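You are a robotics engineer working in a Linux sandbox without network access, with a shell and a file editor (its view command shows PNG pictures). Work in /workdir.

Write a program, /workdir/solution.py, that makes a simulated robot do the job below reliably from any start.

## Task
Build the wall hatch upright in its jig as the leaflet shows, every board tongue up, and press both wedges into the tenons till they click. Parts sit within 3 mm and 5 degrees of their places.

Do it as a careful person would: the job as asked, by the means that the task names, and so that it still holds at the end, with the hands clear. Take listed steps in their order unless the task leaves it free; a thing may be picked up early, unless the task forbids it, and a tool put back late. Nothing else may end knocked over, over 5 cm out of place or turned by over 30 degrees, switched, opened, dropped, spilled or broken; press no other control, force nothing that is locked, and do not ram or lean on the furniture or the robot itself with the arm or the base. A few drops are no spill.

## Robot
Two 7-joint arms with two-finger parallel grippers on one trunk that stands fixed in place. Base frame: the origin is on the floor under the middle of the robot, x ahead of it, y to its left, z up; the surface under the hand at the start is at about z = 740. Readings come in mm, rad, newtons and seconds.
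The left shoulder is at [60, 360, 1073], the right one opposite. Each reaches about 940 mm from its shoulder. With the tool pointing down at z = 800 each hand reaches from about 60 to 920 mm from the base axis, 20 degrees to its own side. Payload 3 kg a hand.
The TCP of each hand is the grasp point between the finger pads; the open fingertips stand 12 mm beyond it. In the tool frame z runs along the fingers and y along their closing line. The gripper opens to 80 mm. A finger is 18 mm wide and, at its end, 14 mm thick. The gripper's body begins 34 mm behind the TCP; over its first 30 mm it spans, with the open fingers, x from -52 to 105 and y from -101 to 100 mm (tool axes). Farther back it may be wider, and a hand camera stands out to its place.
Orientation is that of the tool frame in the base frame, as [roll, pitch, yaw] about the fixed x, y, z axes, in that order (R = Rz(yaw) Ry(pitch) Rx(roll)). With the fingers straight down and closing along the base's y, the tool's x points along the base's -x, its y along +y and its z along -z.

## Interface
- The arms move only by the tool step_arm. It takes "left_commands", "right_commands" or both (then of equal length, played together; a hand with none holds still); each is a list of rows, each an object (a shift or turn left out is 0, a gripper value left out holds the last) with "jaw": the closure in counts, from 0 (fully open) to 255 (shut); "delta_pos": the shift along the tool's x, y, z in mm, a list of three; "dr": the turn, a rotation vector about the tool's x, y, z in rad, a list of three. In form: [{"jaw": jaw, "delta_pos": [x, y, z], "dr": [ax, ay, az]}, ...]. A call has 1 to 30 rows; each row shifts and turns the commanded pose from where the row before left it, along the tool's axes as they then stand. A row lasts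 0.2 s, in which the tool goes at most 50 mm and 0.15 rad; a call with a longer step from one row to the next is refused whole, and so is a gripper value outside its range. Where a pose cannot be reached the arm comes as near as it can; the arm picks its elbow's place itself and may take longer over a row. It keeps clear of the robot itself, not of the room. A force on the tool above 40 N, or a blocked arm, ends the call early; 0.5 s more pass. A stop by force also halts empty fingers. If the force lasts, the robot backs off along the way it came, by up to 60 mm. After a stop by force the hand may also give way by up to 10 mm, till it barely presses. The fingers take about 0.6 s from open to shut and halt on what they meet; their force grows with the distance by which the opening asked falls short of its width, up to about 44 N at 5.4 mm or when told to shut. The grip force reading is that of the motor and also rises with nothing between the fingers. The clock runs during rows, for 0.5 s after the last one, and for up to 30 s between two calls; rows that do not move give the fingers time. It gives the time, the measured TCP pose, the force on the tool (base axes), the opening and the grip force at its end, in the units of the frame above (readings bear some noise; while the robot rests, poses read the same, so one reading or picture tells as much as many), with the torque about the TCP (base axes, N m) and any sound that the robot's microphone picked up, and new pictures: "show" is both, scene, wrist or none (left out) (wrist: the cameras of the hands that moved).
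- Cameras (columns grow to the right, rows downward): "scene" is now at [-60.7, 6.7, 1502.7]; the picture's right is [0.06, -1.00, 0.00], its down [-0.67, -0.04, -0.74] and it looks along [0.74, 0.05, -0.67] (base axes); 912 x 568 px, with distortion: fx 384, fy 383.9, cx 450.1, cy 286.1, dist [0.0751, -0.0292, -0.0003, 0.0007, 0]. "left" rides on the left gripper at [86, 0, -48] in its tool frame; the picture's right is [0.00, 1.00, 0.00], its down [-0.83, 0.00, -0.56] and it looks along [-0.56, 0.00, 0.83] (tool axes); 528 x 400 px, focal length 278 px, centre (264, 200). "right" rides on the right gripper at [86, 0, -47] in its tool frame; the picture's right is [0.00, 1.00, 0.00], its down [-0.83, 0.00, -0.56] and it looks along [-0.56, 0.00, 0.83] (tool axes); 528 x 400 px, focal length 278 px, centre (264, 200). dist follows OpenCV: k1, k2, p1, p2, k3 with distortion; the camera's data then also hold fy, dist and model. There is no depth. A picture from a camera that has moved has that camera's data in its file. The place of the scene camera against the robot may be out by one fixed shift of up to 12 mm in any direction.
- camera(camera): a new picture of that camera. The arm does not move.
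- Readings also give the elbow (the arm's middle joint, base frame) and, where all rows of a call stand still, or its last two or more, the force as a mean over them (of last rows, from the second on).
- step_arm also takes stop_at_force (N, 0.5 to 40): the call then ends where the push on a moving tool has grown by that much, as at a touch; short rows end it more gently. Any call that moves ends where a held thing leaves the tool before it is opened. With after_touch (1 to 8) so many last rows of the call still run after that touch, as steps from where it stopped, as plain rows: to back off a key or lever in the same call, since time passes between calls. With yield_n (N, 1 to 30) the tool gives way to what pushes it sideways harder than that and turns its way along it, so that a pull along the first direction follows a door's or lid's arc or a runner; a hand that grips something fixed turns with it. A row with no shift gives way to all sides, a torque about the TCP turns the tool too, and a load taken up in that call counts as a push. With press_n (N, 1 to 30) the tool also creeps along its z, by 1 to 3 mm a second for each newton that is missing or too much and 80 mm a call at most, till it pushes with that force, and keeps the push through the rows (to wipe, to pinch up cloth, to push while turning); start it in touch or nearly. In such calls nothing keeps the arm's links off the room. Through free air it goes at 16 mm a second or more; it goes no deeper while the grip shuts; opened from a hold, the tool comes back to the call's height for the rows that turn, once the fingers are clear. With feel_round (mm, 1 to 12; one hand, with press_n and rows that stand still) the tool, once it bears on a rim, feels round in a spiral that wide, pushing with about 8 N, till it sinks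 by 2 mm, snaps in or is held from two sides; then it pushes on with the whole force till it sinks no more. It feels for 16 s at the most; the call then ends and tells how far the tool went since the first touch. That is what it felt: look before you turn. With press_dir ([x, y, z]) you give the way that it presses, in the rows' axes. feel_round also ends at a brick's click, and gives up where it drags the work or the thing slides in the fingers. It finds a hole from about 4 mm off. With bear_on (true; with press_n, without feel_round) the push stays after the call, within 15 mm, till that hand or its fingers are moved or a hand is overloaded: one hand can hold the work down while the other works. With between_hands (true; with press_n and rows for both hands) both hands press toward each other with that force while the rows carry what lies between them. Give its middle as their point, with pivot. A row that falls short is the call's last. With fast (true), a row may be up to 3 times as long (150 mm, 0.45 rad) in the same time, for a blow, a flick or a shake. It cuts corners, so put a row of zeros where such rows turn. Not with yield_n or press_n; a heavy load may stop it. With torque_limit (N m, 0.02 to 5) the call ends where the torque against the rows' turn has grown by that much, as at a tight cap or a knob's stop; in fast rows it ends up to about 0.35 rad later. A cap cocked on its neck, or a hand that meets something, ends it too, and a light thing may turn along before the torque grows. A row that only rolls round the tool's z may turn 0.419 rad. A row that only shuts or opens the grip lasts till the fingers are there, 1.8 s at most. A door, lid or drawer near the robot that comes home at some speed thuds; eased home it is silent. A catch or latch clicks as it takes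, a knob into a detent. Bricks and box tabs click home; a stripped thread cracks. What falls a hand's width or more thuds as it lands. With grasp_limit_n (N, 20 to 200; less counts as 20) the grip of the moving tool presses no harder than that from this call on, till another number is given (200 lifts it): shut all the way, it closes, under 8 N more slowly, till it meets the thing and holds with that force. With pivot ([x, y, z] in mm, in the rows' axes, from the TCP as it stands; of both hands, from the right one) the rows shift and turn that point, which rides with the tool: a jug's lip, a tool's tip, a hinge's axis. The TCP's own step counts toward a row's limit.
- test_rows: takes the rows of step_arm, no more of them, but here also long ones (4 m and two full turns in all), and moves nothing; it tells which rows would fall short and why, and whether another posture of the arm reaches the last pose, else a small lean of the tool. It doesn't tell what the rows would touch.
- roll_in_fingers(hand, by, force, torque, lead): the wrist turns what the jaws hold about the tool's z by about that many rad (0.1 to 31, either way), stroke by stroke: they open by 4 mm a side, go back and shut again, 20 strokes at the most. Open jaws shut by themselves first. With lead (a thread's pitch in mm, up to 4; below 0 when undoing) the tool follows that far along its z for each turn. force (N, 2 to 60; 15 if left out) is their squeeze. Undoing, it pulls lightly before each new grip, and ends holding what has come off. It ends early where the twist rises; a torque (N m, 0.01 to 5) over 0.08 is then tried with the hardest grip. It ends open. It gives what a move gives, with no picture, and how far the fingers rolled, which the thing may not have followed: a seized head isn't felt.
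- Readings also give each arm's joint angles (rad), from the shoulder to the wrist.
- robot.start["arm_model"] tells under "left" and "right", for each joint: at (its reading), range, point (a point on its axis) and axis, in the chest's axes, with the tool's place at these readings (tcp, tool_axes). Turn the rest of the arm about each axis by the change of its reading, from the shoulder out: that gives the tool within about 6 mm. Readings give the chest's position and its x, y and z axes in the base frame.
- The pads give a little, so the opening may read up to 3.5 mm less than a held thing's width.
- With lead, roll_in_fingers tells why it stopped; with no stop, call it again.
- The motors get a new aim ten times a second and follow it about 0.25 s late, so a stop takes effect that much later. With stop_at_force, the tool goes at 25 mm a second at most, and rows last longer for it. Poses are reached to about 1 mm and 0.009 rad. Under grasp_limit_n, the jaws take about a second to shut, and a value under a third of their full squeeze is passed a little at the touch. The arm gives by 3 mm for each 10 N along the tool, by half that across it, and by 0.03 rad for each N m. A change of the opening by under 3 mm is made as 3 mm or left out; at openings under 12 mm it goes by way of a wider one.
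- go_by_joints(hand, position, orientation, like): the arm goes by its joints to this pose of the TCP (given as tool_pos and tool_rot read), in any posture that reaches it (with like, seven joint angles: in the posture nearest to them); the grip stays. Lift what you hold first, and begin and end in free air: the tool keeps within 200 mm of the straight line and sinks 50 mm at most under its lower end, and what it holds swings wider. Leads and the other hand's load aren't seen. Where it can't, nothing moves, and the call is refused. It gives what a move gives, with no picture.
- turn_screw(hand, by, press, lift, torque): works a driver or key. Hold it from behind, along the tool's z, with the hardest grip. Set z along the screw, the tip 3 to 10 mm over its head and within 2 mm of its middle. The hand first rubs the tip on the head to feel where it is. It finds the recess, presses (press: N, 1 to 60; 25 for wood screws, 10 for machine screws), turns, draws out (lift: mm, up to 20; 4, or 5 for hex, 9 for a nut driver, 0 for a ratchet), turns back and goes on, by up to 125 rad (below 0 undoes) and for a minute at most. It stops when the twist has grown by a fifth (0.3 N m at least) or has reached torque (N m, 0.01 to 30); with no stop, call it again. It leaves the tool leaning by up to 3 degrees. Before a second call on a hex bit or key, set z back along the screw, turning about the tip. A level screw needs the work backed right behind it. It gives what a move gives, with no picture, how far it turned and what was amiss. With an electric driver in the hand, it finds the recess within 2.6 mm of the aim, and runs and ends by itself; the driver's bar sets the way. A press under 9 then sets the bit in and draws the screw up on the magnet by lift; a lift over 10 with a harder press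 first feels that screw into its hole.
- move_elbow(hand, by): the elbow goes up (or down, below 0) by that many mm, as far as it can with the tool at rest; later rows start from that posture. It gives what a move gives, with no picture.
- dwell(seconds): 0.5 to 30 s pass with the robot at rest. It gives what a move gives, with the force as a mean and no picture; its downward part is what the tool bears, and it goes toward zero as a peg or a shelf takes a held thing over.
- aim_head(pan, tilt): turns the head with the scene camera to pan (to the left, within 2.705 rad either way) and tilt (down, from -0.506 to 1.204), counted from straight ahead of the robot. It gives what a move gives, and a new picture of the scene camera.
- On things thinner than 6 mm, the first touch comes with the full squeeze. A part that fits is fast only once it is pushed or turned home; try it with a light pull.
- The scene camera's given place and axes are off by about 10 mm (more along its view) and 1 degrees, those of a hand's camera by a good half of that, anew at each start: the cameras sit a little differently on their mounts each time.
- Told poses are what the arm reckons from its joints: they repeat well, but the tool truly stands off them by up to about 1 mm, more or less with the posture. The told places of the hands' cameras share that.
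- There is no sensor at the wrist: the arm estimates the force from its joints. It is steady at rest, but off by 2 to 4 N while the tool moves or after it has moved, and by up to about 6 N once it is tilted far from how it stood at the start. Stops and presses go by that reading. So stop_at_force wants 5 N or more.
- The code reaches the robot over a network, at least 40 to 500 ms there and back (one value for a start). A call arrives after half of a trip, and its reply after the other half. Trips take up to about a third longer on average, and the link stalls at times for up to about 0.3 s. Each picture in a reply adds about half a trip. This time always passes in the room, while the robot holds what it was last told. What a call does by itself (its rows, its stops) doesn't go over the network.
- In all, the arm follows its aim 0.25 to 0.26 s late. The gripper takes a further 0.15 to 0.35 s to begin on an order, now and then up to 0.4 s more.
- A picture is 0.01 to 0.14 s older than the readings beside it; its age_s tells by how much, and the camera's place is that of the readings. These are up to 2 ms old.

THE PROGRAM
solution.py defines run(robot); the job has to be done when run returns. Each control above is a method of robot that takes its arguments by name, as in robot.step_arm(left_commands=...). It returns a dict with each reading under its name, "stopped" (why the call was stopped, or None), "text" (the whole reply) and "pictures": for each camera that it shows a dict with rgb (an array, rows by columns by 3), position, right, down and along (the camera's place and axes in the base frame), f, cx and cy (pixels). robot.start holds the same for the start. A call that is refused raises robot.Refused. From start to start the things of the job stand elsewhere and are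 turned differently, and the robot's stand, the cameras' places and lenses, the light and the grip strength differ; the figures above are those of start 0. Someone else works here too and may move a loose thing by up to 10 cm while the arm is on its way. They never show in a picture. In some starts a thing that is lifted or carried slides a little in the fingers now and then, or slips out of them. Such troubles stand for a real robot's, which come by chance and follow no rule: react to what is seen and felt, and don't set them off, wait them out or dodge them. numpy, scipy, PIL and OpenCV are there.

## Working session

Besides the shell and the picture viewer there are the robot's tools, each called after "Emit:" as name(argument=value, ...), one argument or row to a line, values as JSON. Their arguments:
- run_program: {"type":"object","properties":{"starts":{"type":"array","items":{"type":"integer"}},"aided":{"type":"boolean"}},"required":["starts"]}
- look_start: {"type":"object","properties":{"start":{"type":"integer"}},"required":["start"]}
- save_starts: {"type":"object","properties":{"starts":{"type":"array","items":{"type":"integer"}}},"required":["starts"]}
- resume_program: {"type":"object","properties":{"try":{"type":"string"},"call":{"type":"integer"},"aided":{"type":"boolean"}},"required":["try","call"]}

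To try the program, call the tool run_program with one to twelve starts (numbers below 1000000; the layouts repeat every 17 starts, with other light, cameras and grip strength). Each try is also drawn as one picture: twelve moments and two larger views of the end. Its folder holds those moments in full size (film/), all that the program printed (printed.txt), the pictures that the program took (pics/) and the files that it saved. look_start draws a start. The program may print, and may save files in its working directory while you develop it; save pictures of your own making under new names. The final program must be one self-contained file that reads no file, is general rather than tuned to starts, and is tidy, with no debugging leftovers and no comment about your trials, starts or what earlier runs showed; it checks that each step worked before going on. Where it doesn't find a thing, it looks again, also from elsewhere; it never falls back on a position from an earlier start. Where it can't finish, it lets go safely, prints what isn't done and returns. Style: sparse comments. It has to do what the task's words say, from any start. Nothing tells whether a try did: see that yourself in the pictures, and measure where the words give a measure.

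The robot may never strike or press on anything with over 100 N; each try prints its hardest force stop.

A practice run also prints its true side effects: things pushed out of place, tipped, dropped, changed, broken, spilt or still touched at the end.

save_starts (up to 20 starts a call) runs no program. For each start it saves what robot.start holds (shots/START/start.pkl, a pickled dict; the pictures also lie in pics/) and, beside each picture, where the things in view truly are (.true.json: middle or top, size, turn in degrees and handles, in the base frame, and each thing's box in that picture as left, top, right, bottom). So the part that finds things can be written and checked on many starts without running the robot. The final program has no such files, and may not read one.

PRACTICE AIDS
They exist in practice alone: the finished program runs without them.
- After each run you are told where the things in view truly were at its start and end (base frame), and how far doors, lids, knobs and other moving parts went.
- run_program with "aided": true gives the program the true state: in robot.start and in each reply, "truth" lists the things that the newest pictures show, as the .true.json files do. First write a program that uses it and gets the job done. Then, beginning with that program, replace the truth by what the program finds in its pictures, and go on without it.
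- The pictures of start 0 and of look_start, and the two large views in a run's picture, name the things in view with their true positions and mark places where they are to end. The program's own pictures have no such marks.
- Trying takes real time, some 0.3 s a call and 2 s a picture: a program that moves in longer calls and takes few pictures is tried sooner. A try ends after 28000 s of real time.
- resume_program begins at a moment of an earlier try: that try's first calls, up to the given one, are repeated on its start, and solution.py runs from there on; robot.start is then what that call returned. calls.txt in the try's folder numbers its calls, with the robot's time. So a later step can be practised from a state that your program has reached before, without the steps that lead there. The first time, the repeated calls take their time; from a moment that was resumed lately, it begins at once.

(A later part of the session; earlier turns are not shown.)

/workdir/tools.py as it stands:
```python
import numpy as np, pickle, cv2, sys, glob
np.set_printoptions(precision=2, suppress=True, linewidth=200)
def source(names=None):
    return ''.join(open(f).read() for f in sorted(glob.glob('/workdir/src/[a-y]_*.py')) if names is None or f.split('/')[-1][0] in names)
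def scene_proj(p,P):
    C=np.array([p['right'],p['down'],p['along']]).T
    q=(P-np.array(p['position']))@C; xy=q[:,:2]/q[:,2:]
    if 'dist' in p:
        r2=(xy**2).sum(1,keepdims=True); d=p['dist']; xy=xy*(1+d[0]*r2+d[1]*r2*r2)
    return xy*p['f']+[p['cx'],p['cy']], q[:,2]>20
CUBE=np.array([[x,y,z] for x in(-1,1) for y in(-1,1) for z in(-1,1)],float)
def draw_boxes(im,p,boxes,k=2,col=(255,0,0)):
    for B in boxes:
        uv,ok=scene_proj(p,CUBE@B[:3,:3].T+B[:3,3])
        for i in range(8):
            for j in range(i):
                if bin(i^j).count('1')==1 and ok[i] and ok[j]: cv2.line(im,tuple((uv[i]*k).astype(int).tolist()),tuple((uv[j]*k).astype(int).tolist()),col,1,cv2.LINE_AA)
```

```bash
cd /workdir && cat src/h_eyes.py src/i_job.py
```

```text
# ---------------------------------------------------------------- looking

CALIBRATION = ((0, 80, (0,)), (55, 42, (0,)), (0, 55, (180,)), (0, 75, (90, 270)), (-25, 45, (0,)))
AROUND = ((0, 82, (0, 180)), (-35, 55, (0, 180)), (0, 48, (0, 180)), (55, 55, (0, 180)))
SLIDE_IN_FINGERS, ARM_ERROR, PLAY = ((4, 0.5, 3), (0.8, 2.5, 0.8)), (1.2, 0.15), ((0.25, 0.25, 0.1), 0.15)


class Eyes(Mover):
    """Finds the things on the bench and keeps track of them."""

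    def __init__(self, robot):
        super().__init__(robot)
        self.robot, self.jig, self.placed = robot, None, {}

    def loose(self, *kinds):
        held = [arm.load for arm in self.arms]
        return [t for t in self.things if t.kind in (kinds or PARTS) and t not in [*self.placed.values(), *held]]

    def look(self, arm, target, distance, sides):
        return [arm.shoot() for swing, rise, rolls in sides
                if self.post(arm, self.viewpoints(arm, target, [(distance, swing, rise, roll) for roll in rolls]))]

    def spot_jig(self):
        for pan in (0, 0.5, -0.5):
            picture = self.robot.aim_head(pan=pan, tilt=0.75)['pictures']['scene']
            lens = np.array([[picture['f'], 0, picture['cx']], [0, picture['f'], picture['cy']], [0, 0, 1]])
            straight = cv2.undistort(picture['rgb'], lens, np.array(picture.get('dist', [0] * 5), float))
            view = View({**picture, 'rgb': straight}, told_pose(picture), HAND[:0])
            view.bench_tint = bench_tint(view, self.table)
            if jig := find_fixture([view], JIG, [], self.table):
                return jig
        raise Trouble('the jig is nowhere to be seen')

    def calibrate(self, arm):
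        """Works out where the jig stands and how the arm's camera really sits, from several views of the jig."""
        views, tools = [], []
        for distance, side in itertools.product((320, 280, 360), CALIBRATION):
            for view in self.look(arm, self.jig.middle, distance, [side]):
                views.append(view)
                tools.append(arm.pose)
            if len(views) < 4 or side is not CALIBRATION[-1]:
                continue
            arm.bench_tint = bench_tint(views[0], self.table)
            for view, tool in zip(views, tools):
                view.pose, view.bench_tint = tool @ arm.mount, arm.bench_tint
            if jig := find_fixture(views, JIG, [], self.table):
                doubts = [Doubt(((6, 6, 1), (0, 0, 2)), (jig, jig.pose)), Doubt((7, 0.6), *((view, view.pose) for view in views))]
                fit(views, [jig], doubts + [Doubt((0.5, 0.1), pair) for pair in zip(views, tools)], [])
                if evidence(views, jig, []).convinces:
                    mount = np.mean([inv(tool) @ view.pose for view, tool in zip(views, tools)], 0)
                    arm.mount = aimed(mount[:3, 3], mount[:3, 2], mount[:3, 1])
                    self.jig.pose = jig.pose
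                    return views
        raise Trouble(f'the {arm.name} camera does not make out the jig')

    def survey(self):
        for arm in self.arms:
            self.park(arm)
        self.jig = self.spot_jig()
        self.things.append(self.jig)
        views = []
        for arm in self.arms:
            views += self.calibrate(arm)
            views += self.look(arm, self.jig.middle + 320 * arm.side * Y, 380, AROUND)
            self.park(arm)
        self.table = self.jig.boxes[0, 2, 3] - JIG.size[2] / 2
        for kind in NESTS:
            if fixture := find_fixture(views, kind, self.things, self.table):
                fit(views, [fixture], [Doubt(((3, 3, 0.3), (0, 0, 1.5)), (fixture, fixture.pose))], self.things)
                self.things.append(fixture)
        self.find_missing(views)
        self.map_bench(views)

    def map_bench(self, views):
        """Finds the bench's front edge, and fences off whatever is not plain bench behind the jig."""
        grid = bench_grid(self.table)
        free = (from_above(views, PALE, self.table)[0] > 1) | (depth_in(grid + 5 * Z, [B for t in self.things for B in t.boxes]) > -25)
        free = cv2.medianBlur(np.uint8(free), 15) > 0
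        x, y = grid[:, 0, 0], grid[0, :, 1]
        self.front = np.median(x[free.argmax(0)][free.any(0)]) + 40
        backs = np.where(free | (x < self.jig.middle[0] + 100)[:, None], x[-1], x[:, None]).min(0)
        self.unexplored = [box((backs[n].min(), 1400), (y[n[0]], y[n[-1]] + CELL), (0, self.table + 280))
                           for n in np.array_split(np.arange(len(y)), 16)]

    def find_missing(self, views, likely=()):
        """Looks for the missing parts in the places made for them, then anywhere on the bench."""
        places = [(kinds, t.pose @ pose) for t in self.things for kinds, pose in NESTS.get(t.kind, ())] + list(likely)
        guesses = {Thing(kinds[0], pose): kinds for kinds, pose in places if set(kinds) & set(self.missing())}
        guesses = {guess: kinds for guess, kinds in guesses.items() if all(norm(t.middle - guess.middle) > 10 for t in self.things)}
        for guess, kinds in guesses.items():
            others = self.things + [other for other in guesses if other is not guess]
            readings = {identify(views, Thing(kind, guess.pose), [kind], others) for kind in kinds if kind in self.missing()}
            self.things += [thing for thing in readings if evidence(views, thing, others).convinces][:1]
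        region = box((self.front - 50, 1150), 750, (self.table - 5, self.table + 340))
        while self.missing() and (thing := find_part(views, list(self.missing()), self.things, self.bench, region)):
            self.things.append(thing)

    def search(self, near, likely):
        """Looks round the bench, from a point outward, until every part is accounted for."""
        middle = self.jig.middle
        near = np.clip(near, middle - [150, 500, 0], middle + [120, 500, 0])
        spots = sorted((middle + [x, y, 0] for x in (-100, 120) for y in (-450, -150, 150, 450)), key=lambda spot: norm(spot - near))
        for spot in [near, *spots]:
            views = []
            for arm in self.arms:
                if (spot - middle)[1] * arm.side > -160:
                    views += self.look(arm, spot, RANDOM.uniform(320, 380), AROUND)
            for part in self.loose():
                before = part.pose
                refit(views, part, self.things)
                verdict = evidence(views, part, self.things)
                if verdict.speaks_against and verdict.long_edges > 0:
                    self.things.remove(part)
                elif not verdict.convinces:
                    part.pose = before
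            if len(views) > 1:
                self.find_missing(views, likely)
            if not self.missing():
                return
        raise Unfinishable('can not find the ' + ' and the '.join(kind.name for kind in self.missing()))

    def check_pick(self, arm, part):
        view = arm.shoot()
        fit([view], [part], [Doubt(((2, 2, 0.8), (0.6, 0.6, 1)), (part, frame(part.middle)))], self.things, tries=12)
        if not evidence([view], part, self.things)._replace(short_edges=np.nan).convinces:
            raise Lost(part)

    def watch(self, observer, part, references, doubts, views, tolerance, keep_clear=HAND[:0], at_least=0):
        """Adds views until they should tell, within the tolerance, where a part's marks are against the nearest references."""
        marks = carry(part.pose, part.kind.marks)
        things = [part] + [t for t in references if t in self.things]
        nearest = [max(things[1:], key=lambda t: depth_in(mark, t.boxes), default=references[0]) for mark in marks]
        G = np.concatenate([motion(mark[None], part, doubts) - motion(mark[None], other, doubts) for mark, other in zip(marks, nearest)])

        def spread(*more):
            H = np.eye(G.shape[2]) + sum(information(view, things, doubts, self.things) for view in more) + known
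            return np.sqrt((G @ inv(H) * G).sum((1, 2)).max())

        def in_sight(view):
            eye, (_, shown) = view.pose[:3, 3], view.project(around)
            blockers = np.concatenate([view.blockers] + [t.boxes for t in self.things if t not in things])
            return (shown & ~hidden(eye, around, blockers)).mean() - norm(eye - marks.mean(0)) / 1000

        around = (marks[:, None] + 15 * CORNERS).reshape(-1, 3)
        for count in range(max(2, at_least)):
            known = sum(information(view, things, doubts, self.things) for view in views)
            if count >= at_least and spread() < tolerance:
                return
            options = []
            if clearance(observer.body, keep_clear) > 20:
                options.append((max(spread(observer.view_from(observer.pose, observer.width)) / tolerance, 0.8) - 0.1, None, None))
            if not options or options[0][0] > 0.9 or count or at_least > 1:
                outlooks = [(130 + RANDOM.uniform(0, 18) ** 2, RANDOM.uniform(-50, 90), RANDOM.uniform(10, 75),
                             RANDOM.choice([0, 0, 0, 90, 180, 270])) for _ in range(300)]
                found = [(observer.view_from(tool, 80), cost, q, tool)
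                         for cost, q, tool in self.viewpoints(observer, marks.mean(0) - 10 * Z, outlooks, keep_clear)]
                found.sort(key=lambda option: 0.03 * option[1] - in_sight(option[0]) + RANDOM.uniform(0, 0.3))
                options = options[:not count] + [(max(spread(view) / tolerance, 0.8) + 0.03 * cost, q, tool)
                                                 for view, cost, q, tool in found[:30]]
            if self.post(observer, options):
                views.append(observer.shoot())

    def play_of(self, supports):
        return [Doubt(PLAY, (t, t.pose)) for t in supports if t is not self.jig]

    def measure(self, arm, supports=(), tolerance=2.8, keep_clear=None, stay=False):
        """Finds how the load sits in the hand, and against its supports; with stay, the other hand keeps its place."""
        part, own = arm.load, arm.shoot()
        views, keep_clear = [own] + [arm.other.shoot() for _ in range(stay)], arm.body if keep_clear is None else keep_clear
        doubts = [Doubt(SLIDE_IN_FINGERS, (part, arm.pose)), Doubt(ARM_ERROR, (part, arm.pose), (own, arm.pose)), *self.play_of(supports)]
        for attempt in range(1 if stay else 3):
            if not stay:
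                self.watch(arm.other, part, supports or [own], doubts, views, tolerance, keep_clear, 2 * bool(attempt))
            before = {owner: owner.pose for owner in (*supports, *views)}
            readings = []
            for pose in self.poses_in_hand(arm, views):
                for owner in before:
                    owner.pose = before[owner]
                part.pose = pose
                fit(views, [part, *supports], doubts + [wobble(view) for view in views], self.things)
                verdict = evidence(views, part, self.things)
                readings.append((verdict.odds - 15 * bool(readings), verdict, {t: t.pose for t in (part, *supports)}))
                if verdict.convinces and not verdict.short_edges < 0.42:
                    break
            _, verdict, poses = max(readings, key=lambda reading: reading[0])
            for owner, pose in (before | poses if verdict.convinces else before).items():
                owner.pose = pose
            if verdict.convinces:
                return arm.hold(part)
        part.pose = arm.pose @ inv(arm.grip)
        raise Trouble(f'can not make out the {part.kind.name} in the {arm.name} hand')

    def poses_in_hand(self, arm, views):
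        """Yields the expected pose of the load, then others that the pictures suggest."""
        yield arm.pose @ inv(arm.grip)
        taken = np.concatenate([t.boxes for t in self.things if t is not arm.load and t.kind.colour == arm.load.kind.colour] + [HAND[:0]])
        seeds = np.array([arm.pose @ turn(Y, a) @ shift(0, 0, z) @ inv(arm.grip) for a in range(-80, 81, 2) for z in range(-9, 10, 3)])
        yield from best_guesses([Clues(view, arm.load.kind.colour, taken) for view in views], arm.load.kind, seeds, count=3)

    def locate_seated(self, part, supports, observer):
        """Measures a part that was let go in its seat."""
        doubts = [Doubt(((1, 1, 4), (1.2, 0.6, 0.6)), (part, part.pose @ frame(part.kind.marks.mean(0)))), *self.play_of(supports)]
        views, expected = [], part.pose
        for attempt in range(2):
            self.watch(observer, part, supports, doubts, views, 1.3, observer.other.body, 1 + attempt)
            part.pose = expected
            fit(views, [part, *supports], doubts + [wobble(view) for view in views], self.things)
            if evidence(views, part, self.things).convinces:
                return
        raise Lost(part)


# ---------------------------------------------------------------- the job

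ENTRY, SEATED = 12, 1.8


def level(pose, like):
    """The pose's place and long axis, upright and heading as the other pose."""
    return aimed(pose[:3, 3], Z, pose[:3, 1] * np.sign(pose[:3, 1] @ like[:3, 1]))


class Job(Eyes):
    def steps(self):
        """The leaflet's steps; the seats within one may be filled in any order."""
        placed = self.placed

        def on_rail(y, flip):
            return lambda: level(placed['bottom rail'].pose, self.jig.pose) @ shift(0, y, RAIL_HEIGHT) @ turn(Z, flip)

        def between_stiles(z):
            def place():
                left, right = (carry(placed[name].pose, [0, TENON_Y, STILE_BODY]) for name in stiles)
                return aimed((left + right) / 2 + Z * z, Z, left - right)
            return place

        def in_tenon(name):
            return lambda: level(placed[name].pose @ shift(0, TENON_Y, STILE_BODY + HEAD - 20), self.jig.pose)

        stiles = ['left stile', 'right stile']
        yield [Seat('bottom rail', TONGUED_RAIL, lambda: self.jig.pose, JIG_WALL, [])]
        yield [Seat(name, STILE, on_rail(s * (MORTISE_Y + TENON_Y), 90 + 90 * s), FOOT, ['bottom rail'])
               for name, s in zip(stiles, (1, -1))]
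        for n, kind in enumerate([PALE_BOARD] * 4 + [SLOTTED_BOARD, PALE_BOARD]):
            depth = STILE_BODY - n * BOARD_HEIGHT
            yield [Seat(f'board {n + 1}', kind, between_stiles(-depth), depth, stiles, (-40, 0, 1), (0, 20, 40) if n < 3 else (0,))]
        yield [Seat('top rail', GROOVED_RAIL, between_stiles(0), HEAD, stiles)]
        yield [Seat(name.replace('stile', 'wedge'), WEDGE, in_tenon(name), 20, [name, 'top rail']) for name in stiles]

    def supports(self, seat):
        return [self.placed[name] for name in seat.supports] or [self.jig]

    def pick(self, seats):
        part, arm, i, tilt, q = self.plan_pick(self.loose(seats[0].kind), seats)
        grip, width, above = part.kind.grips[i], part.kind.widths[i], shift(0, 0, HOVER)
        self.travel(arm, q, above @ tilted(part.pose @ grip, tilt))
        arm.jaws(width + tilt / 2 + SLACK)
        self.check_pick(arm, part)
        tool = tilted(part.pose @ grip, tilt)
        arm.slide(above @ tool, stride=15)
        arm.slide(tool, stop_at_force=12)
        if norm((arm.pose - tool)[:3, 3]) < 3:
            arm.jaws(0)
            if -3.5 < arm.width - width < 2 + tilt / 2:
                arm.load, arm.grip = part, grip
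                arm.slide(above @ tool, stride=12)
                return arm
            arm.jaws(width + SLACK)
        arm.slide(above @ tool)
        raise Lost(part)

    def hand_over(self, giver, seats):
        part, taker = giver.load, giver.other
        pose, i, q_giver, q_taker = self.plan_handover(giver, seats)
        grip, width, back = part.kind.grips[i], part.kind.widths[i], shift(0, 0, -HOVER)
        self.travel(giver, q_giver, pose @ giver.grip)
        self.travel(taker, q_taker, pose @ grip @ back)
        taker.jaws(width + SLACK + 6)
        self.measure(giver, stay=True)
        tool = part.pose @ grip
        if gap_between(part, pose) > 15:
            return
        taker.slide(tool @ back, stride=15)
        if taker.slide(tool, stop_at_force=12):
            taker.jaws(0)
            if abs(taker.width - width) < 3:
                taker.hold(part)
                giver.load = None
                giver.jaws(giver.width + SLACK + 6)
                giver.slide(giver.aim @ back)
                return
            taker.jaws(width + SLACK + 6)
        taker.slide(tool @ back)

    @staticmethod
    def lower(arm, height, force):
        """Lowers the tool to a height or a touch; gives what is left of the way."""
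        if arm.aim[2, 3] > height:
            arm.slide(shift(0, 0, height - arm.aim[2, 3]) @ arm.aim, stop_at_force=force)
        return arm.pose[2, 3] - height

    def insert(self, arm, seat, q, flip, fall):
        part, supports = arm.load, self.supports(seat)
        staging = seat.path(flip, fall)[0]
        self.travel(arm, q, staging @ arm.grip)
        body = arm.boxes(arm.q, arm.on_tool, arm.pose)
        way = np.concatenate([body] + [shift(*-seat.staging) @ shift(0, 0, z) @ body for z in (0, -seat.depth / 2, -seat.depth)])
        self.measure(arm, supports, 0.8, way)
        if gap_between(part, staging) > 8:
            return
        staging, goal = seat.path(flip, fall)[0] @ arm.grip, seat.place() @ flip @ arm.grip
        above = shift(0, 0, seat.depth + 4) @ goal
        arm.slide(staging, stride=10)
        arm.heard = ''
        try:
            if not (arm.slide(above, stop_at_force=10) and self.enter(arm, seat, goal[2, 3], fall)):
                arm.slide(shift(0, 0, above[2, 3] - arm.aim[2, 3]) @ arm.aim, stride=10)
                arm.slide(staging)
                return
            arm.load, part.pose = None, seat.place() @ flip
            arm.jaws(arm.width + SLACK + 3)
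        finally:
            if not arm.load:
                arm.slide(way_out(arm.aim, above[2, 3] - arm.aim[2, 3]))
        self.confirm(seat, part, arm.other, clicked(arm))

    def enter(self, arm, seat, bottom, fall):
        """Takes the load down into its seat, feeling for the way where it is caught; tells whether it can be let go."""
        part, grip = arm.load, arm.grip
        if self.lower(arm, bottom + seat.depth - ENTRY, 9) > 3:
            arm.feel_in(-Z)
            if self.lower(arm, bottom + seat.depth - ENTRY, 9) > 3:
                return False
        if len(part.kind.marks) > 1:
            expected = carry(part.pose, part.kind.marks)
            try:
                self.measure(arm, self.supports(seat), stay=True)
            except Lost:
                raise
            except Trouble:
                return False
            if (carry(part.pose, part.kind.marks) - expected)[:, 2].max() > 5:
                return False
        if self.lower(arm, bottom + (fall or -3), 16) + fall > 50:
            return False
        if part.kind is WEDGE and not fall and not clicked(arm):
            self.lower(arm, bottom - 12, 30)
        return True

    def confirm(self, seat, part, observer, click=False):
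        """Checks that a part sits in its seat, pressing it home where it stands proud."""
        for attempt in range(4):
            self.locate_seated(part, self.supports(seat), observer)
            place = min((seat.place() @ flip for flip in part.kind.flips), key=lambda pose: norm(pose - part.pose))
            heights = (carry(part.pose, part.kind.marks) - carry(place, part.kind.marks))[:, 2]
            if gap_between(part, shift(0, 0, heights.mean()) @ place) > 8:
                break
            if heights.max() < SEATED and (click or part.kind is not WEDGE):
                self.placed[seat.name] = part
                return
            if attempt < 3:
                presser = self.press_home(part, part.kind.marks[heights.argmax()], heights.max())
                click, observer = click or clicked(presser), presser.other
        raise Trouble(f'the {seat.name} is not in its place')

    def press_home(self, part, mark, proud):
        """Presses a part down with shut fingertips, as near to a mark as they can get."""
        top = max(carry(B, CORNERS)[:, 2].max() for B in part.kind.hull)
        shares, leans = np.transpose(list(itertools.product((1, 0.75, 0.5, 0.25, 0), both((0, 15, 30)))))
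        tools = np.array([part.pose @ aimed((0, mark[1] * (share if len(part.kind.marks) > 1 else 1), top), -Z, closing)
                          @ turn(Y, lean) @ shift(0, 0, -13 - abs(lean) / 6)
                          for closing in (X, -X, Y, -Y) for share, lean in zip(shares, leans)])
        paths = np.stack([shift(0, 0, h) @ tools for h in (HOVER, 20, -proud)], 1)
        options = []
        for arm in self.arms:
            costs, starts = self.rate(arm, paths, hand_boxes(0), self.obstacles(part))
            costs += np.tile(3 * (1 - shares) + abs(leans) / 20, 4)
            options.append((costs.min(), arm, starts[costs.argmin()], paths[costs.argmin()]))
        cost, arm, q, path = min(options, key=lambda option: option[0])
        if np.isinf(cost):
            raise Trouble(f'the {part.kind.name} is out of reach of the fingertips')
        arm.jaws(0)
        self.travel(arm, q, path[0])
        arm.heard = ''
        self.lower(arm, path[-1][2, 3] - 12, 30 if part.kind is WEDGE else 18)
        arm.slide(path[0])
        return arm

    def advance(self, seats):
        """One go at getting a part nearer to one of the seats."""
        arm = next((arm for arm in self.arms if arm.load), None)
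        if not arm:
            for seat, part in itertools.product(seats, self.loose(seats[0].kind)):
                if gap_between(part, seat.place()) < 8:
                    return self.confirm(seat, part, self.arms[part.middle[1] < 0])
            arm = self.pick(seats)
        self.measure(arm)
        options = [(seat, *self.rate_placings(arm, arm.load, seat, arm.grip[None], [arm.width])) for seat in seats]
        seat, costs, starts, ways = min(options, key=lambda option: option[1][0])
        if np.isfinite(costs[0]):
            self.insert(arm, seat, starts[0], *ways[0])
        else:
            self.hand_over(arm, seats)

    def fill(self, step):
        """Keeps at one step of the leaflet until its seats are filled."""
        near, reason = self.jig.middle, 'it does not go in'
        for _ in range(12 * len(step)):
            seats = [seat for seat in step if seat.name not in self.placed]
            if not seats:
                return
            try:
                if self.missing():
                    self.search(near, [((seat.kind,), seat.place()) for seat in seats])
                self.advance(seats)
            except Lost as lost:
                near, reason = lost.thing.middle, lost
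                self.things.remove(lost.thing)
            except Trouble as trouble:
                reason = trouble
        if any(seat.name not in self.placed for seat in step):
            raise Unfinishable(f'gave up on the {step[0].kind.name}: {reason}')

    def let_go(self):
        """Puts down what the hands still hold and takes them clear."""
        for arm in self.arms:
            with contextlib.suppress(Trouble):
                if arm.load:
                    tool, q = self.plan_rest(arm)
                    self.travel(arm, q, shift(0, 0, HOVER) @ tool)
                    self.lower(arm, tool[2, 3] - 2, 8)
                    arm.load = None
                    arm.jaws(arm.width + SLACK)
                    arm.slide(way_out(arm.aim, HOVER))
        for arm in self.arms:
            with contextlib.suppress(Trouble):
                self.park(arm)


def clicked(arm):
    return 'snap' in arm.heard or 'click' in arm.heard


def run(robot):
    job = Job(robot)
    try:
        job.survey()
        for step in job.steps():
            job.fill(step)
    except (Trouble, Unfinishable, robot.Refused) as reason:
        undone = [seat.name for step in job.steps() for seat in step if seat.name not in job.placed]
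        print(f'Stopped, {reason}. Not done: {", ".join(undone)}.')
    else:
        print('The hatch is built and both wedges have clicked.')
    job.let_go()
```

```bash
cd /workdir && cat debug.py off.py lc.py sh.py t25.py; ls runs; ls runs/020* | head -30
```

```text
# ======== development harness (not part of the final program)
import sys, pickle, builtins, time, traceback
_log = open('log.txt', 'w', buffering=1)
np.set_printoptions(precision=2, suppress=True, linewidth=250)
def log(*a): builtins.print(*a, file=_log)
def print(*a): log(*a); builtins.print(*a)
def six(T): return np.r_[T[:3, 3], np.degrees(rotation_vector(T[:3, :3]))].round(1)
class D: calls = 0; job = None; truth = None; clock = 0; events = []; t0 = time.process_time()
def brief(x):
    if isinstance(x, Thing): return f'{x.kind.name}{x.middle.round(1)}'
    if isinstance(x, (Arm, Seat, Kind)): return x.name
    if isinstance(x, Evidence): return 'E(%d %.2f %.2f %.2f)' % x
    if isinstance(x, np.ndarray): return str(x[:3, 3].round(1)) if x.shape == (4, 4) else str(x.round(1)) if x.size < 4 else '.'
    if isinstance(x, (list, tuple)): return '[' + ' '.join(brief(y) for y in x[:3]) + (f' ..{len(x)}]' if len(x) > 3 else ']')
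    if isinstance(x, float): return '%.1f' % x
    return str(x) if isinstance(x, (int, str, bool, type(None))) else '.'
def traced(cls, name, after=False):
    f = getattr(cls, name); static = isinstance(cls.__dict__.get(name), staticmethod)
    def g(*a, **k):
        head = name + ' ' + ' '.join(brief(x) for x in (*a[0 if static or cls is Arm else 1:], *k.values()))
        if not after: log('>', D.calls, head)
        try: r = f(*a, **k)
        except Exception as e:
            if not getattr(e, 'told', 0):
                e.told = 1; log('!!', D.calls, name, type(e).__name__, e); D.events.append(f'{D.calls}:{name}:{e}')
                if not isinstance(e, (Trouble, Unfinishable)): log(traceback.format_exc())
            raise
        if after: log('=', D.calls, head, '->', brief(r))
        return r
    setattr(cls, name, staticmethod(g) if static else g)
for n in 'survey calibrate search find_missing pick hand_over insert confirm press_home check_pick locate_seated let_go'.split(): traced(Job, n)
for n in 'lower enter'.split(): traced(Job, n, True)
_feel = Arm.feel_in
def feel_in(self, down): D.events.append(f'{D.calls}:feel {self.load.kind.name}'); _feel(self, down)
Arm.feel_in = feel_in
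_measure = Job.measure
def measure(self, arm, *a, **k):
    log('>', D.calls, 'measure', arm.name, brief(a[:2]), k); g = arm.grip; t = time.process_time()
    try: _measure(self, arm, *a, **k)
    except Trouble as e:
        if not getattr(e, 'told', 0): e.told = 1; log('!!', e); D.events.append(f'{D.calls}:measure:{e}')
        raise
    log('  in hand change', six(inv(arm.grip) @ g), brief(arm.load), '%.1fs' % (time.process_time() - t))
    for t in D.truth or []:
        if norm(arm.load.middle - t['centre']) < 15: log('   truth', t['name'], t['centre'], t['yaw'], t['tilt'])
Job.measure = measure
_evidence = evidence
def evidence(views, thing, others):
    r = _evidence(views, thing, others)
    if sys._getframe(1).f_code.co_name not in ('<lambda>', '<dictcomp>') and not (sys._getframe(1).f_code.co_name == 'find_part' and r.speaks_against): log('   ', len(views), 'views', brief(thing), brief(r))
    return r
_confirm = Job.confirm
def confirm(self, seat, part, *a):
    _confirm(self, seat, part, *a); log('PLACED', seat.name, six(inv(seat.place()) @ part.pose), 'cpu %.0f' % (time.process_time() - D.t0))
Job.confirm = confirm
class Spy:
    def __init__(s, robot): s.robot, s.start, s.Refused = robot, robot.start, robot.Refused
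    def __getattr__(s, name):
        def f(**k):
            SABOTAGE(s, name, k)
            try: r = getattr(s.robot, name)(**k)
            except s.Refused as e: log('REFUSED', name, e); D.events.append(f'{D.calls}:refused'); raise
            D.calls += 1; D.clock = r.get('clock', D.clock)
            odd = {a: b for a, b in r.items() if a not in s.start and 'mean' not in a and 'allow' not in a and a != 'truth'}
            if name == 'camera':
                D.truth = r.get('truth'); J = D.job
                p = dict(r['pictures'][k['camera']]); p['rgb'] = cv2.imencode('.png', p['rgb'])[1]
                pickle.dump(dict(cam=k['camera'], picture=p, truth=D.truth, things=[(t.kind.name, t.pose) for t in J.things], front=J.front, table=J.table, unexplored=J.unexplored, placed={n: J.things.index(t) for n, t in J.placed.items()},
                    arms={a.name: dict(q=a.q, pose=a.pose, width=a.width, mount=a.mount, tint=a.bench_tint, load=J.things.index(a.load) if a.load else None) for a in J.arms}),
                    open('%03d_%s.pkl' % (D.calls, k['camera']), 'wb'))
                log('     ', D.calls, 'shot', k['camera'])
            else:
                h = k.get('hand') or ('left' if 'left_commands' in k else 'right')
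                log('     ', D.calls, r['clock'], h[0], name[:4], r[h + '_tool_pos'], 'w', r[h + '_width'], r[h + '_wrist_force'], np.array(r[h + '_joint angles']), str(odd or '')[:260])
                if name == 'go_by_joints' and r['stopped']: D.events.append(f'{D.calls}:BUMP {r["stopped"][:40]}')
            return r
        return f
_init = Job.__init__
def init(self, robot): D.job = self; _init(self, robot)
Job.__init__ = init
_run = run
def SABOTAGE(spy, name, k): pass
def run(robot):
    try: _run(Spy(robot))
    finally: print('calls', D.calls, 'clock', D.clock, 'cpu %.0f' % (time.process_time() - D.t0), '; '.join(e[:70] for e in D.events[:14]))
from tools import *
import time, json, os
exec(source())
BYNAME={k.name:k for k in [JIG,HOLDER,RACK,*PARTS]}
class R:
    class Refused(Exception): pass
def six(T): return np.r_[T[:3,3],np.degrees(rotation_vector(T[:3,:3]))].round(2)
def job_at(f):
    r=R(); r.start=pickle.load(open('shots/0/start.pkl','rb'))
    J=Job(r); d=pickle.load(open(f,'rb')); J.d=d
    J.things=[Thing(BYNAME[n],p) for n,p in d['things']]; J.jig=J.things[0]
    for k in ('front','table','unexplored'):
        if k in d: setattr(J,k,d[k])
    J.placed={n:J.things[i] for n,i in d.get('placed',{}).items()}
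    for a in J.arms:
        s=d['arms'][a.name]; a.q,a.pose,a.aim,a.width,a.mount,a.bench_tint=s['q'],s['pose'],s['pose'],s['width'],s['mount'],s['tint']
        if s['load'] is not None: a.hold(J.things[s['load']])
    return J
def load(f,like=None):
    J=job_at(f); d=J.d; a=J.arms[d['cam']=='right']; p=dict(d['picture']); p['rgb']=cv2.imdecode(p['rgb'],1); a.picture=p
    if like is not None:
        b=like.arms[d['cam']=='right']; a.mount,a.bench_tint=b.mount,b.bench_tint
    v=a.view_from(a.pose,a.width); v.J=J; v.arm=a; v.name=f; v.d=d
    return v
def draw(v,things,k=2,others=None):
    im=cv2.resize(np.ascontiguousarray(v.rgb[...,::-1]),None,fx=k,fy=k,interpolation=cv2.INTER_CUBIC)
    for t in things:
        px=v.outline(t,things if others is None else others,12/k).pixels
        for p in px: cv2.circle(im,tuple((((p+.5)*k-.5)*16).round().astype(int).tolist()),10,(0,255,255) if t.kind.colour==GREEN else (255,0,0),-1,cv2.LINE_AA,4)
    cv2.putText(im,v.name.split('/')[-1][:-4],(4,14),0,.45,(0,0,255),1,cv2.LINE_AA)
    return im
def grid(ims,cols,out='v/a.png'):
    ims=list(ims)
    while len(ims)%cols: ims.append(ims[0]*0)
    cv2.imwrite(out,np.vstack([np.hstack(ims[i:i+cols]) for i in range(0,len(ims),cols)]))
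def pk(run,n): return glob.glob(f'runs/{run:03d}_*/{n:03d}_*.pkl' if isinstance(run,int) else f'runs/{run}/{n:03d}_*.pkl')[0]
#!/usr/bin/env python
# lc.py run from to [g]: compact log between call numbers; g keeps joint moves
import sys,re
run,a,b=sys.argv[1],int(sys.argv[2]),int(sys.argv[3]); c=0; last=None; rep=0
for l in open(f'/workdir/runs/{run}/log.txt'):
    l=re.sub(r' +',' ',l).replace('[ ','[').strip(); w=l.split()
    if not w: continue
    n=w[1] if w[0] in('>','=','!!') and len(w)>1 else w[0]
    if n.isdigit() and w[1:2]!=['views']: c=int(n)
    if not a<=c<=b: continue
    if len(sys.argv)<5 and (' shot ' in l or 'go_b' in l and '{' not in l): continue
    l=re.sub(r' \[(-?[\d.]+ *){7}\]','',l)
    if l==last: continue
    last=l; print(l[:230])
#!/usr/bin/env python
# sh.py run cols scale n... [@n: draw the things as known at that shot]
from off import *
run,cols,k=sys.argv[1],int(sys.argv[2]),float(sys.argv[3])
at=[a for a in sys.argv[4:] if a[0]=='@']; ns=[int(a) for a in sys.argv[4:] if a[0] not in '@-']
if '-r' in sys.argv: ns=[n for n in range(ns[0],ns[1]+1) if glob.glob(f'runs/{run}/{n:03d}_*.pkl')]
J=job_at(pk(run,int(at[0][1:]))) if at else None
views=[load(pk(run,n)) for n in ns]
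grid([draw(v,[] if '-n' in sys.argv else (J or v.J).things,k) for v in views],cols)
# replay of measure / locate_seated fits against the truth
from off import *
import re
from multiprocessing import Pool
def centre(t):
    z=np.concatenate([carry(B,CORNERS) for B in t.kind.hull])[:,2]; return carry(t.pose,Z*(z.min()+z.max())/2)
def cases(runs):
    for run in runs:
        cur=None
        for l in open(run+'/log.txt'):
            w=l.split()
            if not w: continue
            if w[0] in '>!!=' or w[0]=='PLACED' or 'views' in l:
                if cur and cur[2]: yield cur
                cur=None
            if w[0]=='>' and (w[2]=='measure' and '0.8]' in l or w[2]=='locate_seated'):
                P=[np.array(x.split(),float) for x in re.findall(r'[a-z]\[([-\d. ]+)\]',l)]
                cur=(run.split('/')[-1],w[2],[],P)
            elif cur and w[1:2]==['shot']: cur[2].append(int(w[0]))
def one(c):
    run,what,ns,P=c
    views=[load(pk(run,n)) for n in ns]; J=views[0].J
    near=lambda p:min(J.things,key=lambda t:norm(t.middle-p))
    truth=[np.array(x['centre']) for v in views for x in v.d['truth'] or []]
    def err(t):
        if t is J.jig: return t.pose[:3,3]-[785,0,752]
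        e=min((centre(t)-x for x in truth),key=norm,default=np.full(3,99)); return e if norm(e)<8 else np.full(3,np.nan)
    if what=='measure':
        arm=next(a for a in J.arms if a.load); part=arm.load; sup=[near(p) for p in P]; own=views[0]
        doubts=[Doubt(SLIDE_IN_FINGERS,(part,arm.pose)),Doubt(ARM_ERROR,(part,arm.pose),(own,arm.pose)),*J.play_of(sup)]
    else:
        part=near(P[0]); sup=[near(p) for p in P[1:]]
        doubts=[Doubt(((1,1,4),(1.2,0.6,0.6)),(part,part.pose@frame(part.kind.marks.mean(0)))),*J.play_of(sup)]
    e0=err(part)-np.nanmean([err(s) for s in sup],0)
    fit(views,[part,*sup],doubts+[wobble(v) for v in views],J.things)
    return (run,ns,what,part.kind.name,e0,err(part)-np.nanmean([err(s) for s in sup],0),evidence(views,part,J.things))
if __name__=='__main__':
    import warnings; warnings.simplefilter('ignore')
    import off
    for a in sys.argv[1:]: exec(a,off.__dict__); exec(a)
    C=list(cases(sorted(glob.glob('runs/019_*')+glob.glob('runs/020_*'))))
    with Pool(2) as p: Rs=p.map(one,C)
    pickle.dump([(*r[:-1],tuple(r[-1])) for r in Rs],open('fits.pkl','wb'))
    for what in('measure','locate_seated'):
        for k in PARTS:
            r=[x for x in Rs if x[2]==what and x[3]==k.name]; e=np.array([x[5] for x in r]); e0=np.array([x[4] for x in r])
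            if len(sys.argv)<2: print(what[:6],k.name[:9].ljust(9),len(r),'prior',np.sqrt(np.nanmean(e0**2,0)),'mean',np.nanmean(e,0),'rms',np.sqrt(np.nanmean(e**2,0)),'max',np.nanmax(abs(e),0),'Emin',np.nanmin([x[6] for x in r],0))
    for what in('measure','locate_seated'): print(what,np.sqrt(np.nanmean(np.array([x[5] for x in Rs if x[2]==what])**2,0)),end=' ')
    print(sys.argv[1:],[(x[0][4:],x[1],x[3],x[5].round(1).tolist()) for x in Rs if abs(x[5]).max()>1.9])
002_start1
003_start0
004_start0
005_start0
006_start0
007_start0
008_start0
009_start0
010_start1
011_start1
012_start1
013_start10
013_start11
013_start12
013_start13
013_start2
013_start3
013_start4
013_start5
013_start6
013_start7
013_start8
013_start9
014_start10
014_start11
014_start12
014_start13
014_start2
014_start3
014_start4
014_start5
014_start6
014_start7
014_start8
014_start9
015_start6
016_start1
017_start1
018_start1
019_start1
020_start0
020_start10
020_start2
020_start3
020_start4
020_start5
020_start6
020_start8
runs/020_start0:
006_left.pkl
010_left.pkl
013_left.pkl
015_left.pkl
018_left.pkl
021_left.pkl
024_left.pkl
026_left.pkl
028_left.pkl
032_right.pkl
037_right.pkl
040_right.pkl
042_right.pkl
046_right.pkl
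049_right.pkl
052_right.pkl
054_right.pkl
056_right.pkl
061_left.pkl
066_left.pkl
069_left.pkl
072_right.pkl
076_right.pkl
080_left.pkl
081_right.pkl
087_right.pkl
090_right.pkl
094_left.pkl
098_left.pkl
```

```bash
cd /workdir && ls runs/020_start3 | grep -v pkl; ls runs/020_start3/film; cat shots/0/*.true.json shots/0/pics/*scene*.true.json 2>/dev/null | head -c 5000
```

```text
calls.txt
film
film.png
log.txt
pics
printed.txt
solution.py
00_0s.png
01_24s.png
02_60s.png
03_82s.png
04_130s.png
05_163s.png
06_231s.png
07_288s.png
08_360s.png
09_451s.png
10_626s.png
11_705s.png
{"time_s": 0.0, "things": [{"name": "tongued rail", "centre": [807.0, 203.0, 760.0], "size": [280.0, 26.0, 40.0], "yaw": -5.0, "tilt": 0, "foot_top_z": [740.0, 779.0], "box": [384, 235, 416, 303]}, {"name": "grooved rail", "centre": [801.0, 440.0, 757.0], "size": [280.0, 26.0, 34.0], "yaw": 8.0, "tilt": 0, "foot_top_z": [740.0, 774.0], "box": [306, 232, 335, 300]}, {"name": "grooved stile", "centre": [786.0, 277.0, 753.0], "size": [34.0, 26.0, 281.0], "yaw": -89.0, "tilt": 90, "foot_top_z": [740.0, 766.0], "box": [360, 241, 389, 306]}, {"name": "grooved stile", "centre": [835.0, 350.0, 753.0], "size": [34.0, 26.0, 281.0], "yaw": -91.0, "tilt": 90, "foot_top_z": [740.0, 766.0], "box": [337, 231, 369, 292]}, {"name": "pale hatch board", "centre": [645.0, -305.0, 769.0], "size": [204.0, 12.0, 42.0], "yaw": -90.0, "tilt": 0, "foot_top_z": [748.0, 789.0], "box": [544, 305, 630, 323]}, {"name": "pale hatch board", "centre": [695.0, -305.0, 769.0], "size": [204.0, 12.0, 42.0], "yaw": -90.0, "tilt": 0, "foot_top_z": [748.0, 789.0], "box": [543, 292, 625, 309]}, {"name": "pale hatch board", "centre": [795.0, -305.0, 769.0], "size": [204.0, 12.0, 42.0], "yaw": -90.0, "tilt": 0, "foot_top_z": [748.0, 789.0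], "box": [539, 268, 615, 283]}, {"name": "pale hatch board", "centre": [845.0, -305.0, 769.0], "size": [204.0, 12.0, 42.0], "yaw": -90.0, "tilt": 0, "foot_top_z": [748.0, 789.0], "box": [537, 257, 611, 272]}, {"name": "slotted hatch board", "centre": [745.0, -305.0, 769.0], "size": [204.0, 12.0, 42.0], "yaw": -90.0, "tilt": 0, "foot_top_z": [748.0, 789.0], "box": [540, 280, 620, 296]}, {"name": "pale hatch board", "centre": [895.0, -305.0, 769.0], "size": [204.0, 12.0, 42.0], "yaw": -90.0, "tilt": 0, "foot_top_z": [748.0, 789.0], "box": [536, 247, 607, 261]}, {"name": "tenon wedge", "centre": [660.0, 25.0, 765.0], "size": [8.0, 13.0, 38.0], "yaw": -90.0, "tilt": 0, "foot_top_z": [746.0, 784.0], "box": [457, 296, 460, 307]}, {"name": "tenon wedge", "centre": [660.0, -25.0, 765.0], "size": [8.0, 13.0, 38.0], "yaw": -90.0, "tilt": 0, "foot_top_z": [746.0, 784.0], "box": [476, 297, 479, 307]}]}
```

View /workdir/start0/pics/000_scene.png

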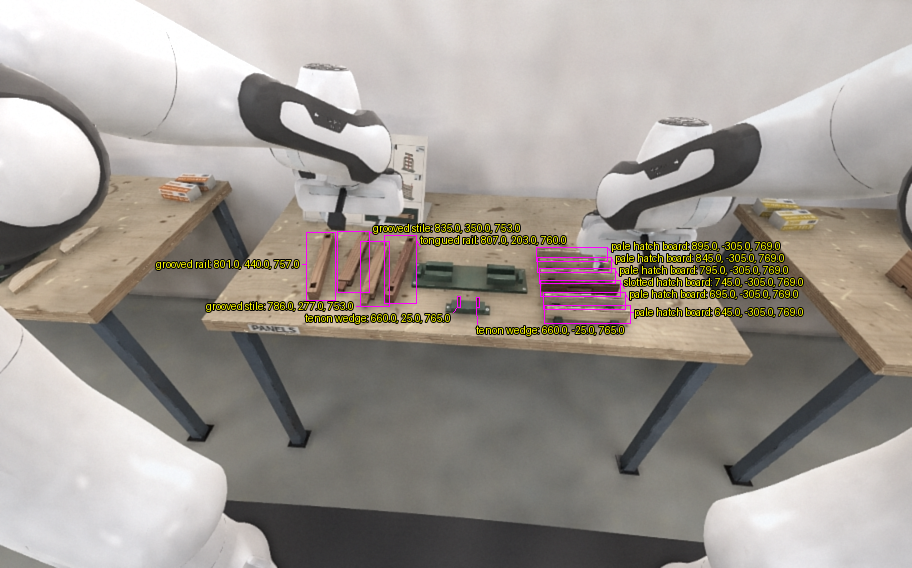

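View /workdir/runs/020_start6/film.png

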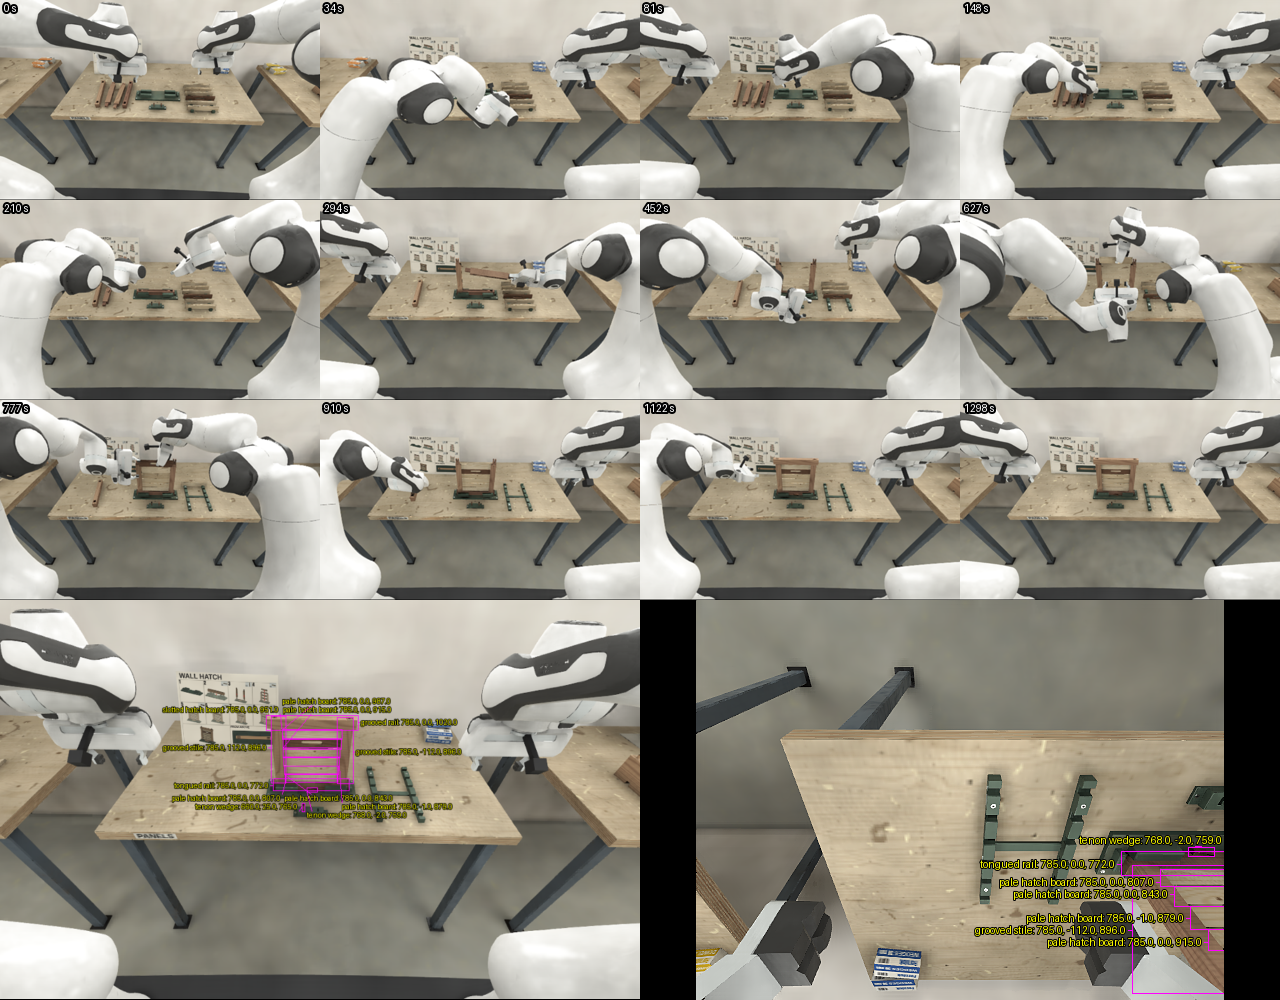

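```bash
cd /workdir && for s in 0 2 3 4 5 6 8 10; do cat runs/020_start$s/printed.txt | cut -c1-700; done; grep -n "left the tool" -r runs/020_*/log.txt | cut -c1-330
```

```text
The hatch is built and both wedges have clicked.
calls 611 clock 1186.6 cpu 147 94:check_pick:lost track of a stile; 247:refused; 293:refused; 299:refused; 467:refused; 504:pick:lost track of a wedge; 577:refused
The hatch is built and both wedges have clicked.
calls 614 clock 1112.1 cpu 153 175:confirm:the right stile is not in its place; 322:refused; 328:refused; 491:check_pick:lost track of a grooved rail; 518:refused
Stopped, gave up on the pale board: no way to take a pale board to its place. Not done: board 4, board 5, board 6, top rail, left wedge, right wedge.
calls 371 clock 704.8 cpu 109 267:BUMP stopped (right hand): the held thing lef; 267:insert:lost track of a pale board; 290:pick:lost track of a pale board; 366:pick:no way to take a pale board to its place; 366:pick:no way to take a pale board to its place; 366:pick:no way to take a pale board to its place; 366:pick:no way to take a pale board to its place; 366:pick:no way to take a pale board to its place; 366:pick:no way to take a pale board to its place; 366:pick:no way to take a pale board to its place; 366:pick:no way to take a pale board to its place; 366:pick:no way to take a pale board to its place; 366:pick:no way to take a pale board to its place; 366:pick:no way to take a pale bo
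The hatch is built and both wedges have clicked.
calls 536 clock 1068.7 cpu 131 
The hatch is built and both wedges have clicked.
calls 577 clock 1005.4 cpu 135 79:feel tongued rail; 158:refused; 279:refused; 324:refused; 409:refused
Stopped, can not find the wedge. Not done: left wedge, right wedge.
calls 636 clock 1297.8 cpu 148 260:BUMP stopped (right hand): the held thing lef; 260:insert:lost track of a pale board; 362:refused; 447:refused; 453:refused; 495:BUMP stopped (right hand): the held thing lef; 495:insert:lost track of a wedge; 632:search:can not find the wedge
The hatch is built and both wedges have clicked.
calls 636 clock 1172.5 cpu 152 270:refused; 363:refused; 506:check_pick:lost track of a wedge; 535:check_pick:lost track of a wedge; 561:check_pick:lost track of a wedge; 598:measure:can not make out the wedge in the left hand; 605:measure:can not make out the wedge in the left hand
The hatch is built and both wedges have clicked.
calls 672 clock 1229.1 cpu 165 104:refused; 184:pick:lost track of a pale board; 207:refused; 643:feel wedge
runs/020_start0/log.txt:818:      504 988.7 r step [660.3, -23.9, 838.8] w 0.0 [0.5, -0.3, -1.2] [ 0.33  0.69  0.18  1.73  0.12  0.63 -1.18] {'stopped in row 6 (right hand)': 'the held thing left the tool; the commanded pose is now the measured one'}
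runs/020_start10/log.txt:310:      184 338.0 r step [695.0, -305.3, 830.7] w 0.0 [0.8, -0.2, -2.3] [ 0.18  0.61 -0.06  1.86 -0.36  0.71 -1.15] {'stopped in row 6 (right hand)': 'the held thing left the tool; the commanded pose is now the measured one'}
runs/020_start3/log.txt:442:      267 507.8 r go_b [792.9, -305.5, 844.6] w 0.0 [-3.4, -0.9, 0.5] [ 0.17  0.9  -0.06  1.28 -0.27  1.04 -1.19] {'stopped (right hand)': 'the held thing left the tool; the commanded pose is now the measured one'}
runs/020_start6/log.txt:436:      260 547.6 r go_b [804.8, -303.2, 860.9] w 0.0 [0.0, -0.1, 1.1] [ 0.16  0.89 -0.05  1.26 -0.21  1.02 -1.07] {'stopped (right hand)': 'the held thing left the tool; the commanded pose is now the measured one'}
runs/020_start6/log.txt:810:      495 1010.0 r go_b [742.0, 37.5, 1096.5] w 0.0 [2.6, -3.4, -1.4] [ 0.32  0.65  0.26  1.17  0.06  1.05 -1.42] {'heard': 'thud, thud, thud', 'stopped (right hand)': 'the held thing left the tool; the commanded pose is now the measured one'}
```

```bash
cd /workdir && grep -ho "'heard': '[^']*'" runs/020_*/log.txt runs/019_*/log.txt | sort | uniq -c; ./lc.py 020_start4 490 540; cat tools.py | head -40
```

```text
     14 'heard': 'snap'
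      1 'heard': 'thud, thud, thud'
2 views wedge[785.4 -116.5 1036.4] E(59 0.81 0.84 1.00)
PLACED right wedge cpu 124
> 494 pick [left wedge]
498 998.0 l step [659.8, 23.5, 839.0] w 21.6 [1.3, 0.3, -0.3]
> 498 check_pick left wedge[659.5 23.9 764.9]
1 views wedge[660. 24. 765.3] E(54 0.71 0.70 1.00)
500 999.8 l step [660.5, 23.5, 839.0] w 21.6 [1.2, 0.3, 0.1]
501 1003.1 l step [660.4, 23.6, 784.0] w 21.6 [1.3, 0.0, 0.5]
502 1004.5 l step [660.3, 23.6, 784.1] w 12.6 [0.9, -0.1, 0.8]
503 1006.5 l step [659.8, 23.7, 838.9] w 12.6 [0.4, 1.1, -0.2]
> 503 measure left [] {}
1 views wedge[659.6 24.1 819.9] E(98 0.76 0.77 1.00)
in hand change wedge[659.6 24.1 819.9] 0.0s
truth tenon wedge [659.0, 25.0, 820.0] -90.0 1
> 504 insert left left wedge . [0. 0. 0.] 0
> 508 measure left [[stile[785.5 111.3 895.1] grooved rail[785.8 -0.6 1020.2]] 0.8] {}
516 1032.7 r step [712.2, 141.9, 1023.9] w 80.0 [-2.6, 1.5, -3.9]
3 views wedge[786.7 115.3 1074.3] E(200 0.80 0.83 0.94)
in hand change wedge[786.7 115.3 1074.3] 2.9s
truth tenon wedge [786.0, 116.0, 1074.0] -90.0 1
520 1037.2 l step [784.9, 114.1, 1093.3] w 12.6 [1.0, 0.1, -0.1]
521 1038.9 l step [784.5, 114.1, 1079.1] w 12.6 [0.6, -0.2, -0.6]
522 1040.6 l step [784.6, 114.9, 1063.0] w 12.6 [0.3, 1.4, -0.3]
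= 522 lower left 1063.5 9 -> -0.5
523 1042.1 l step [784.7, 114.8, 1056.3] w 12.6 [0.7, 1.2, 5.9]
= 523 lower left 1052.5 16 -> 3.8
524 1043.4 l step [784.7, 114.8, 1055.0] w 12.6 [0.4, 1.7, 16.5] {'heard': 'snap'}
= 524 lower left 1043.5 30 -> 11.5
= 524 enter left left wedge 1055.5 0 -> True
525 1045.2 l step [785.3, 115.1, 1055.1] w 24.6 [0.7, 0.2, 0.1]
526 1046.7 l step [784.6, 115.2, 1079.5] w 24.6 [-0.5, -0.1, -0.4]
> 526 confirm left wedge wedge[785.6 115.4 1036.6] right True
> 526 locate_seated wedge[785.6 115.4 1036.6] [stile[785.3 111.1 895.1] grooved rail[785.9 -0.6 1020.2]] right
2 views wedge[785.5 115.2 1036.5] E(52 0.69 0.80 0.97)
PLACED left wedge cpu 131
The hatch is built and both wedges have clicked.
> 532 let_go
calls 536 clock 1068.7 cpu 131
import numpy as np, pickle, cv2, sys, glob
np.set_printoptions(precision=2, suppress=True, linewidth=200)
def source(names=None):
    return ''.join(open(f).read() for f in sorted(glob.glob('/workdir/src/[a-y]_*.py')) if names is None or f.split('/')[-1][0] in names)
def scene_proj(p,P):
    C=np.array([p['right'],p['down'],p['along']]).T
    q=(P-np.array(p['position']))@C; xy=q[:,:2]/q[:,2:]
    if 'dist' in p:
        r2=(xy**2).sum(1,keepdims=True); d=p['dist']; xy=xy*(1+d[0]*r2+d[1]*r2*r2)
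    return xy*p['f']+[p['cx'],p['cy']], q[:,2]>20
CUBE=np.array([[x,y,z] for x in(-1,1) for y in(-1,1) for z in(-1,1)],float)
def draw_boxes(im,p,boxes,k=2,col=(255,0,0)):
    for B in boxes:
        uv,ok=scene_proj(p,CUBE@B[:3,:3].T+B[:3,3])
        for i in range(8):
            for j in range(i):
                if bin(i^j).count('1')==1 and ok[i] and ok[j]: cv2.line(im,tuple((uv[i]*k).astype(int).tolist()),tuple((uv[j]*k).astype(int).tolist()),col,1,cv2.LINE_AA)
```

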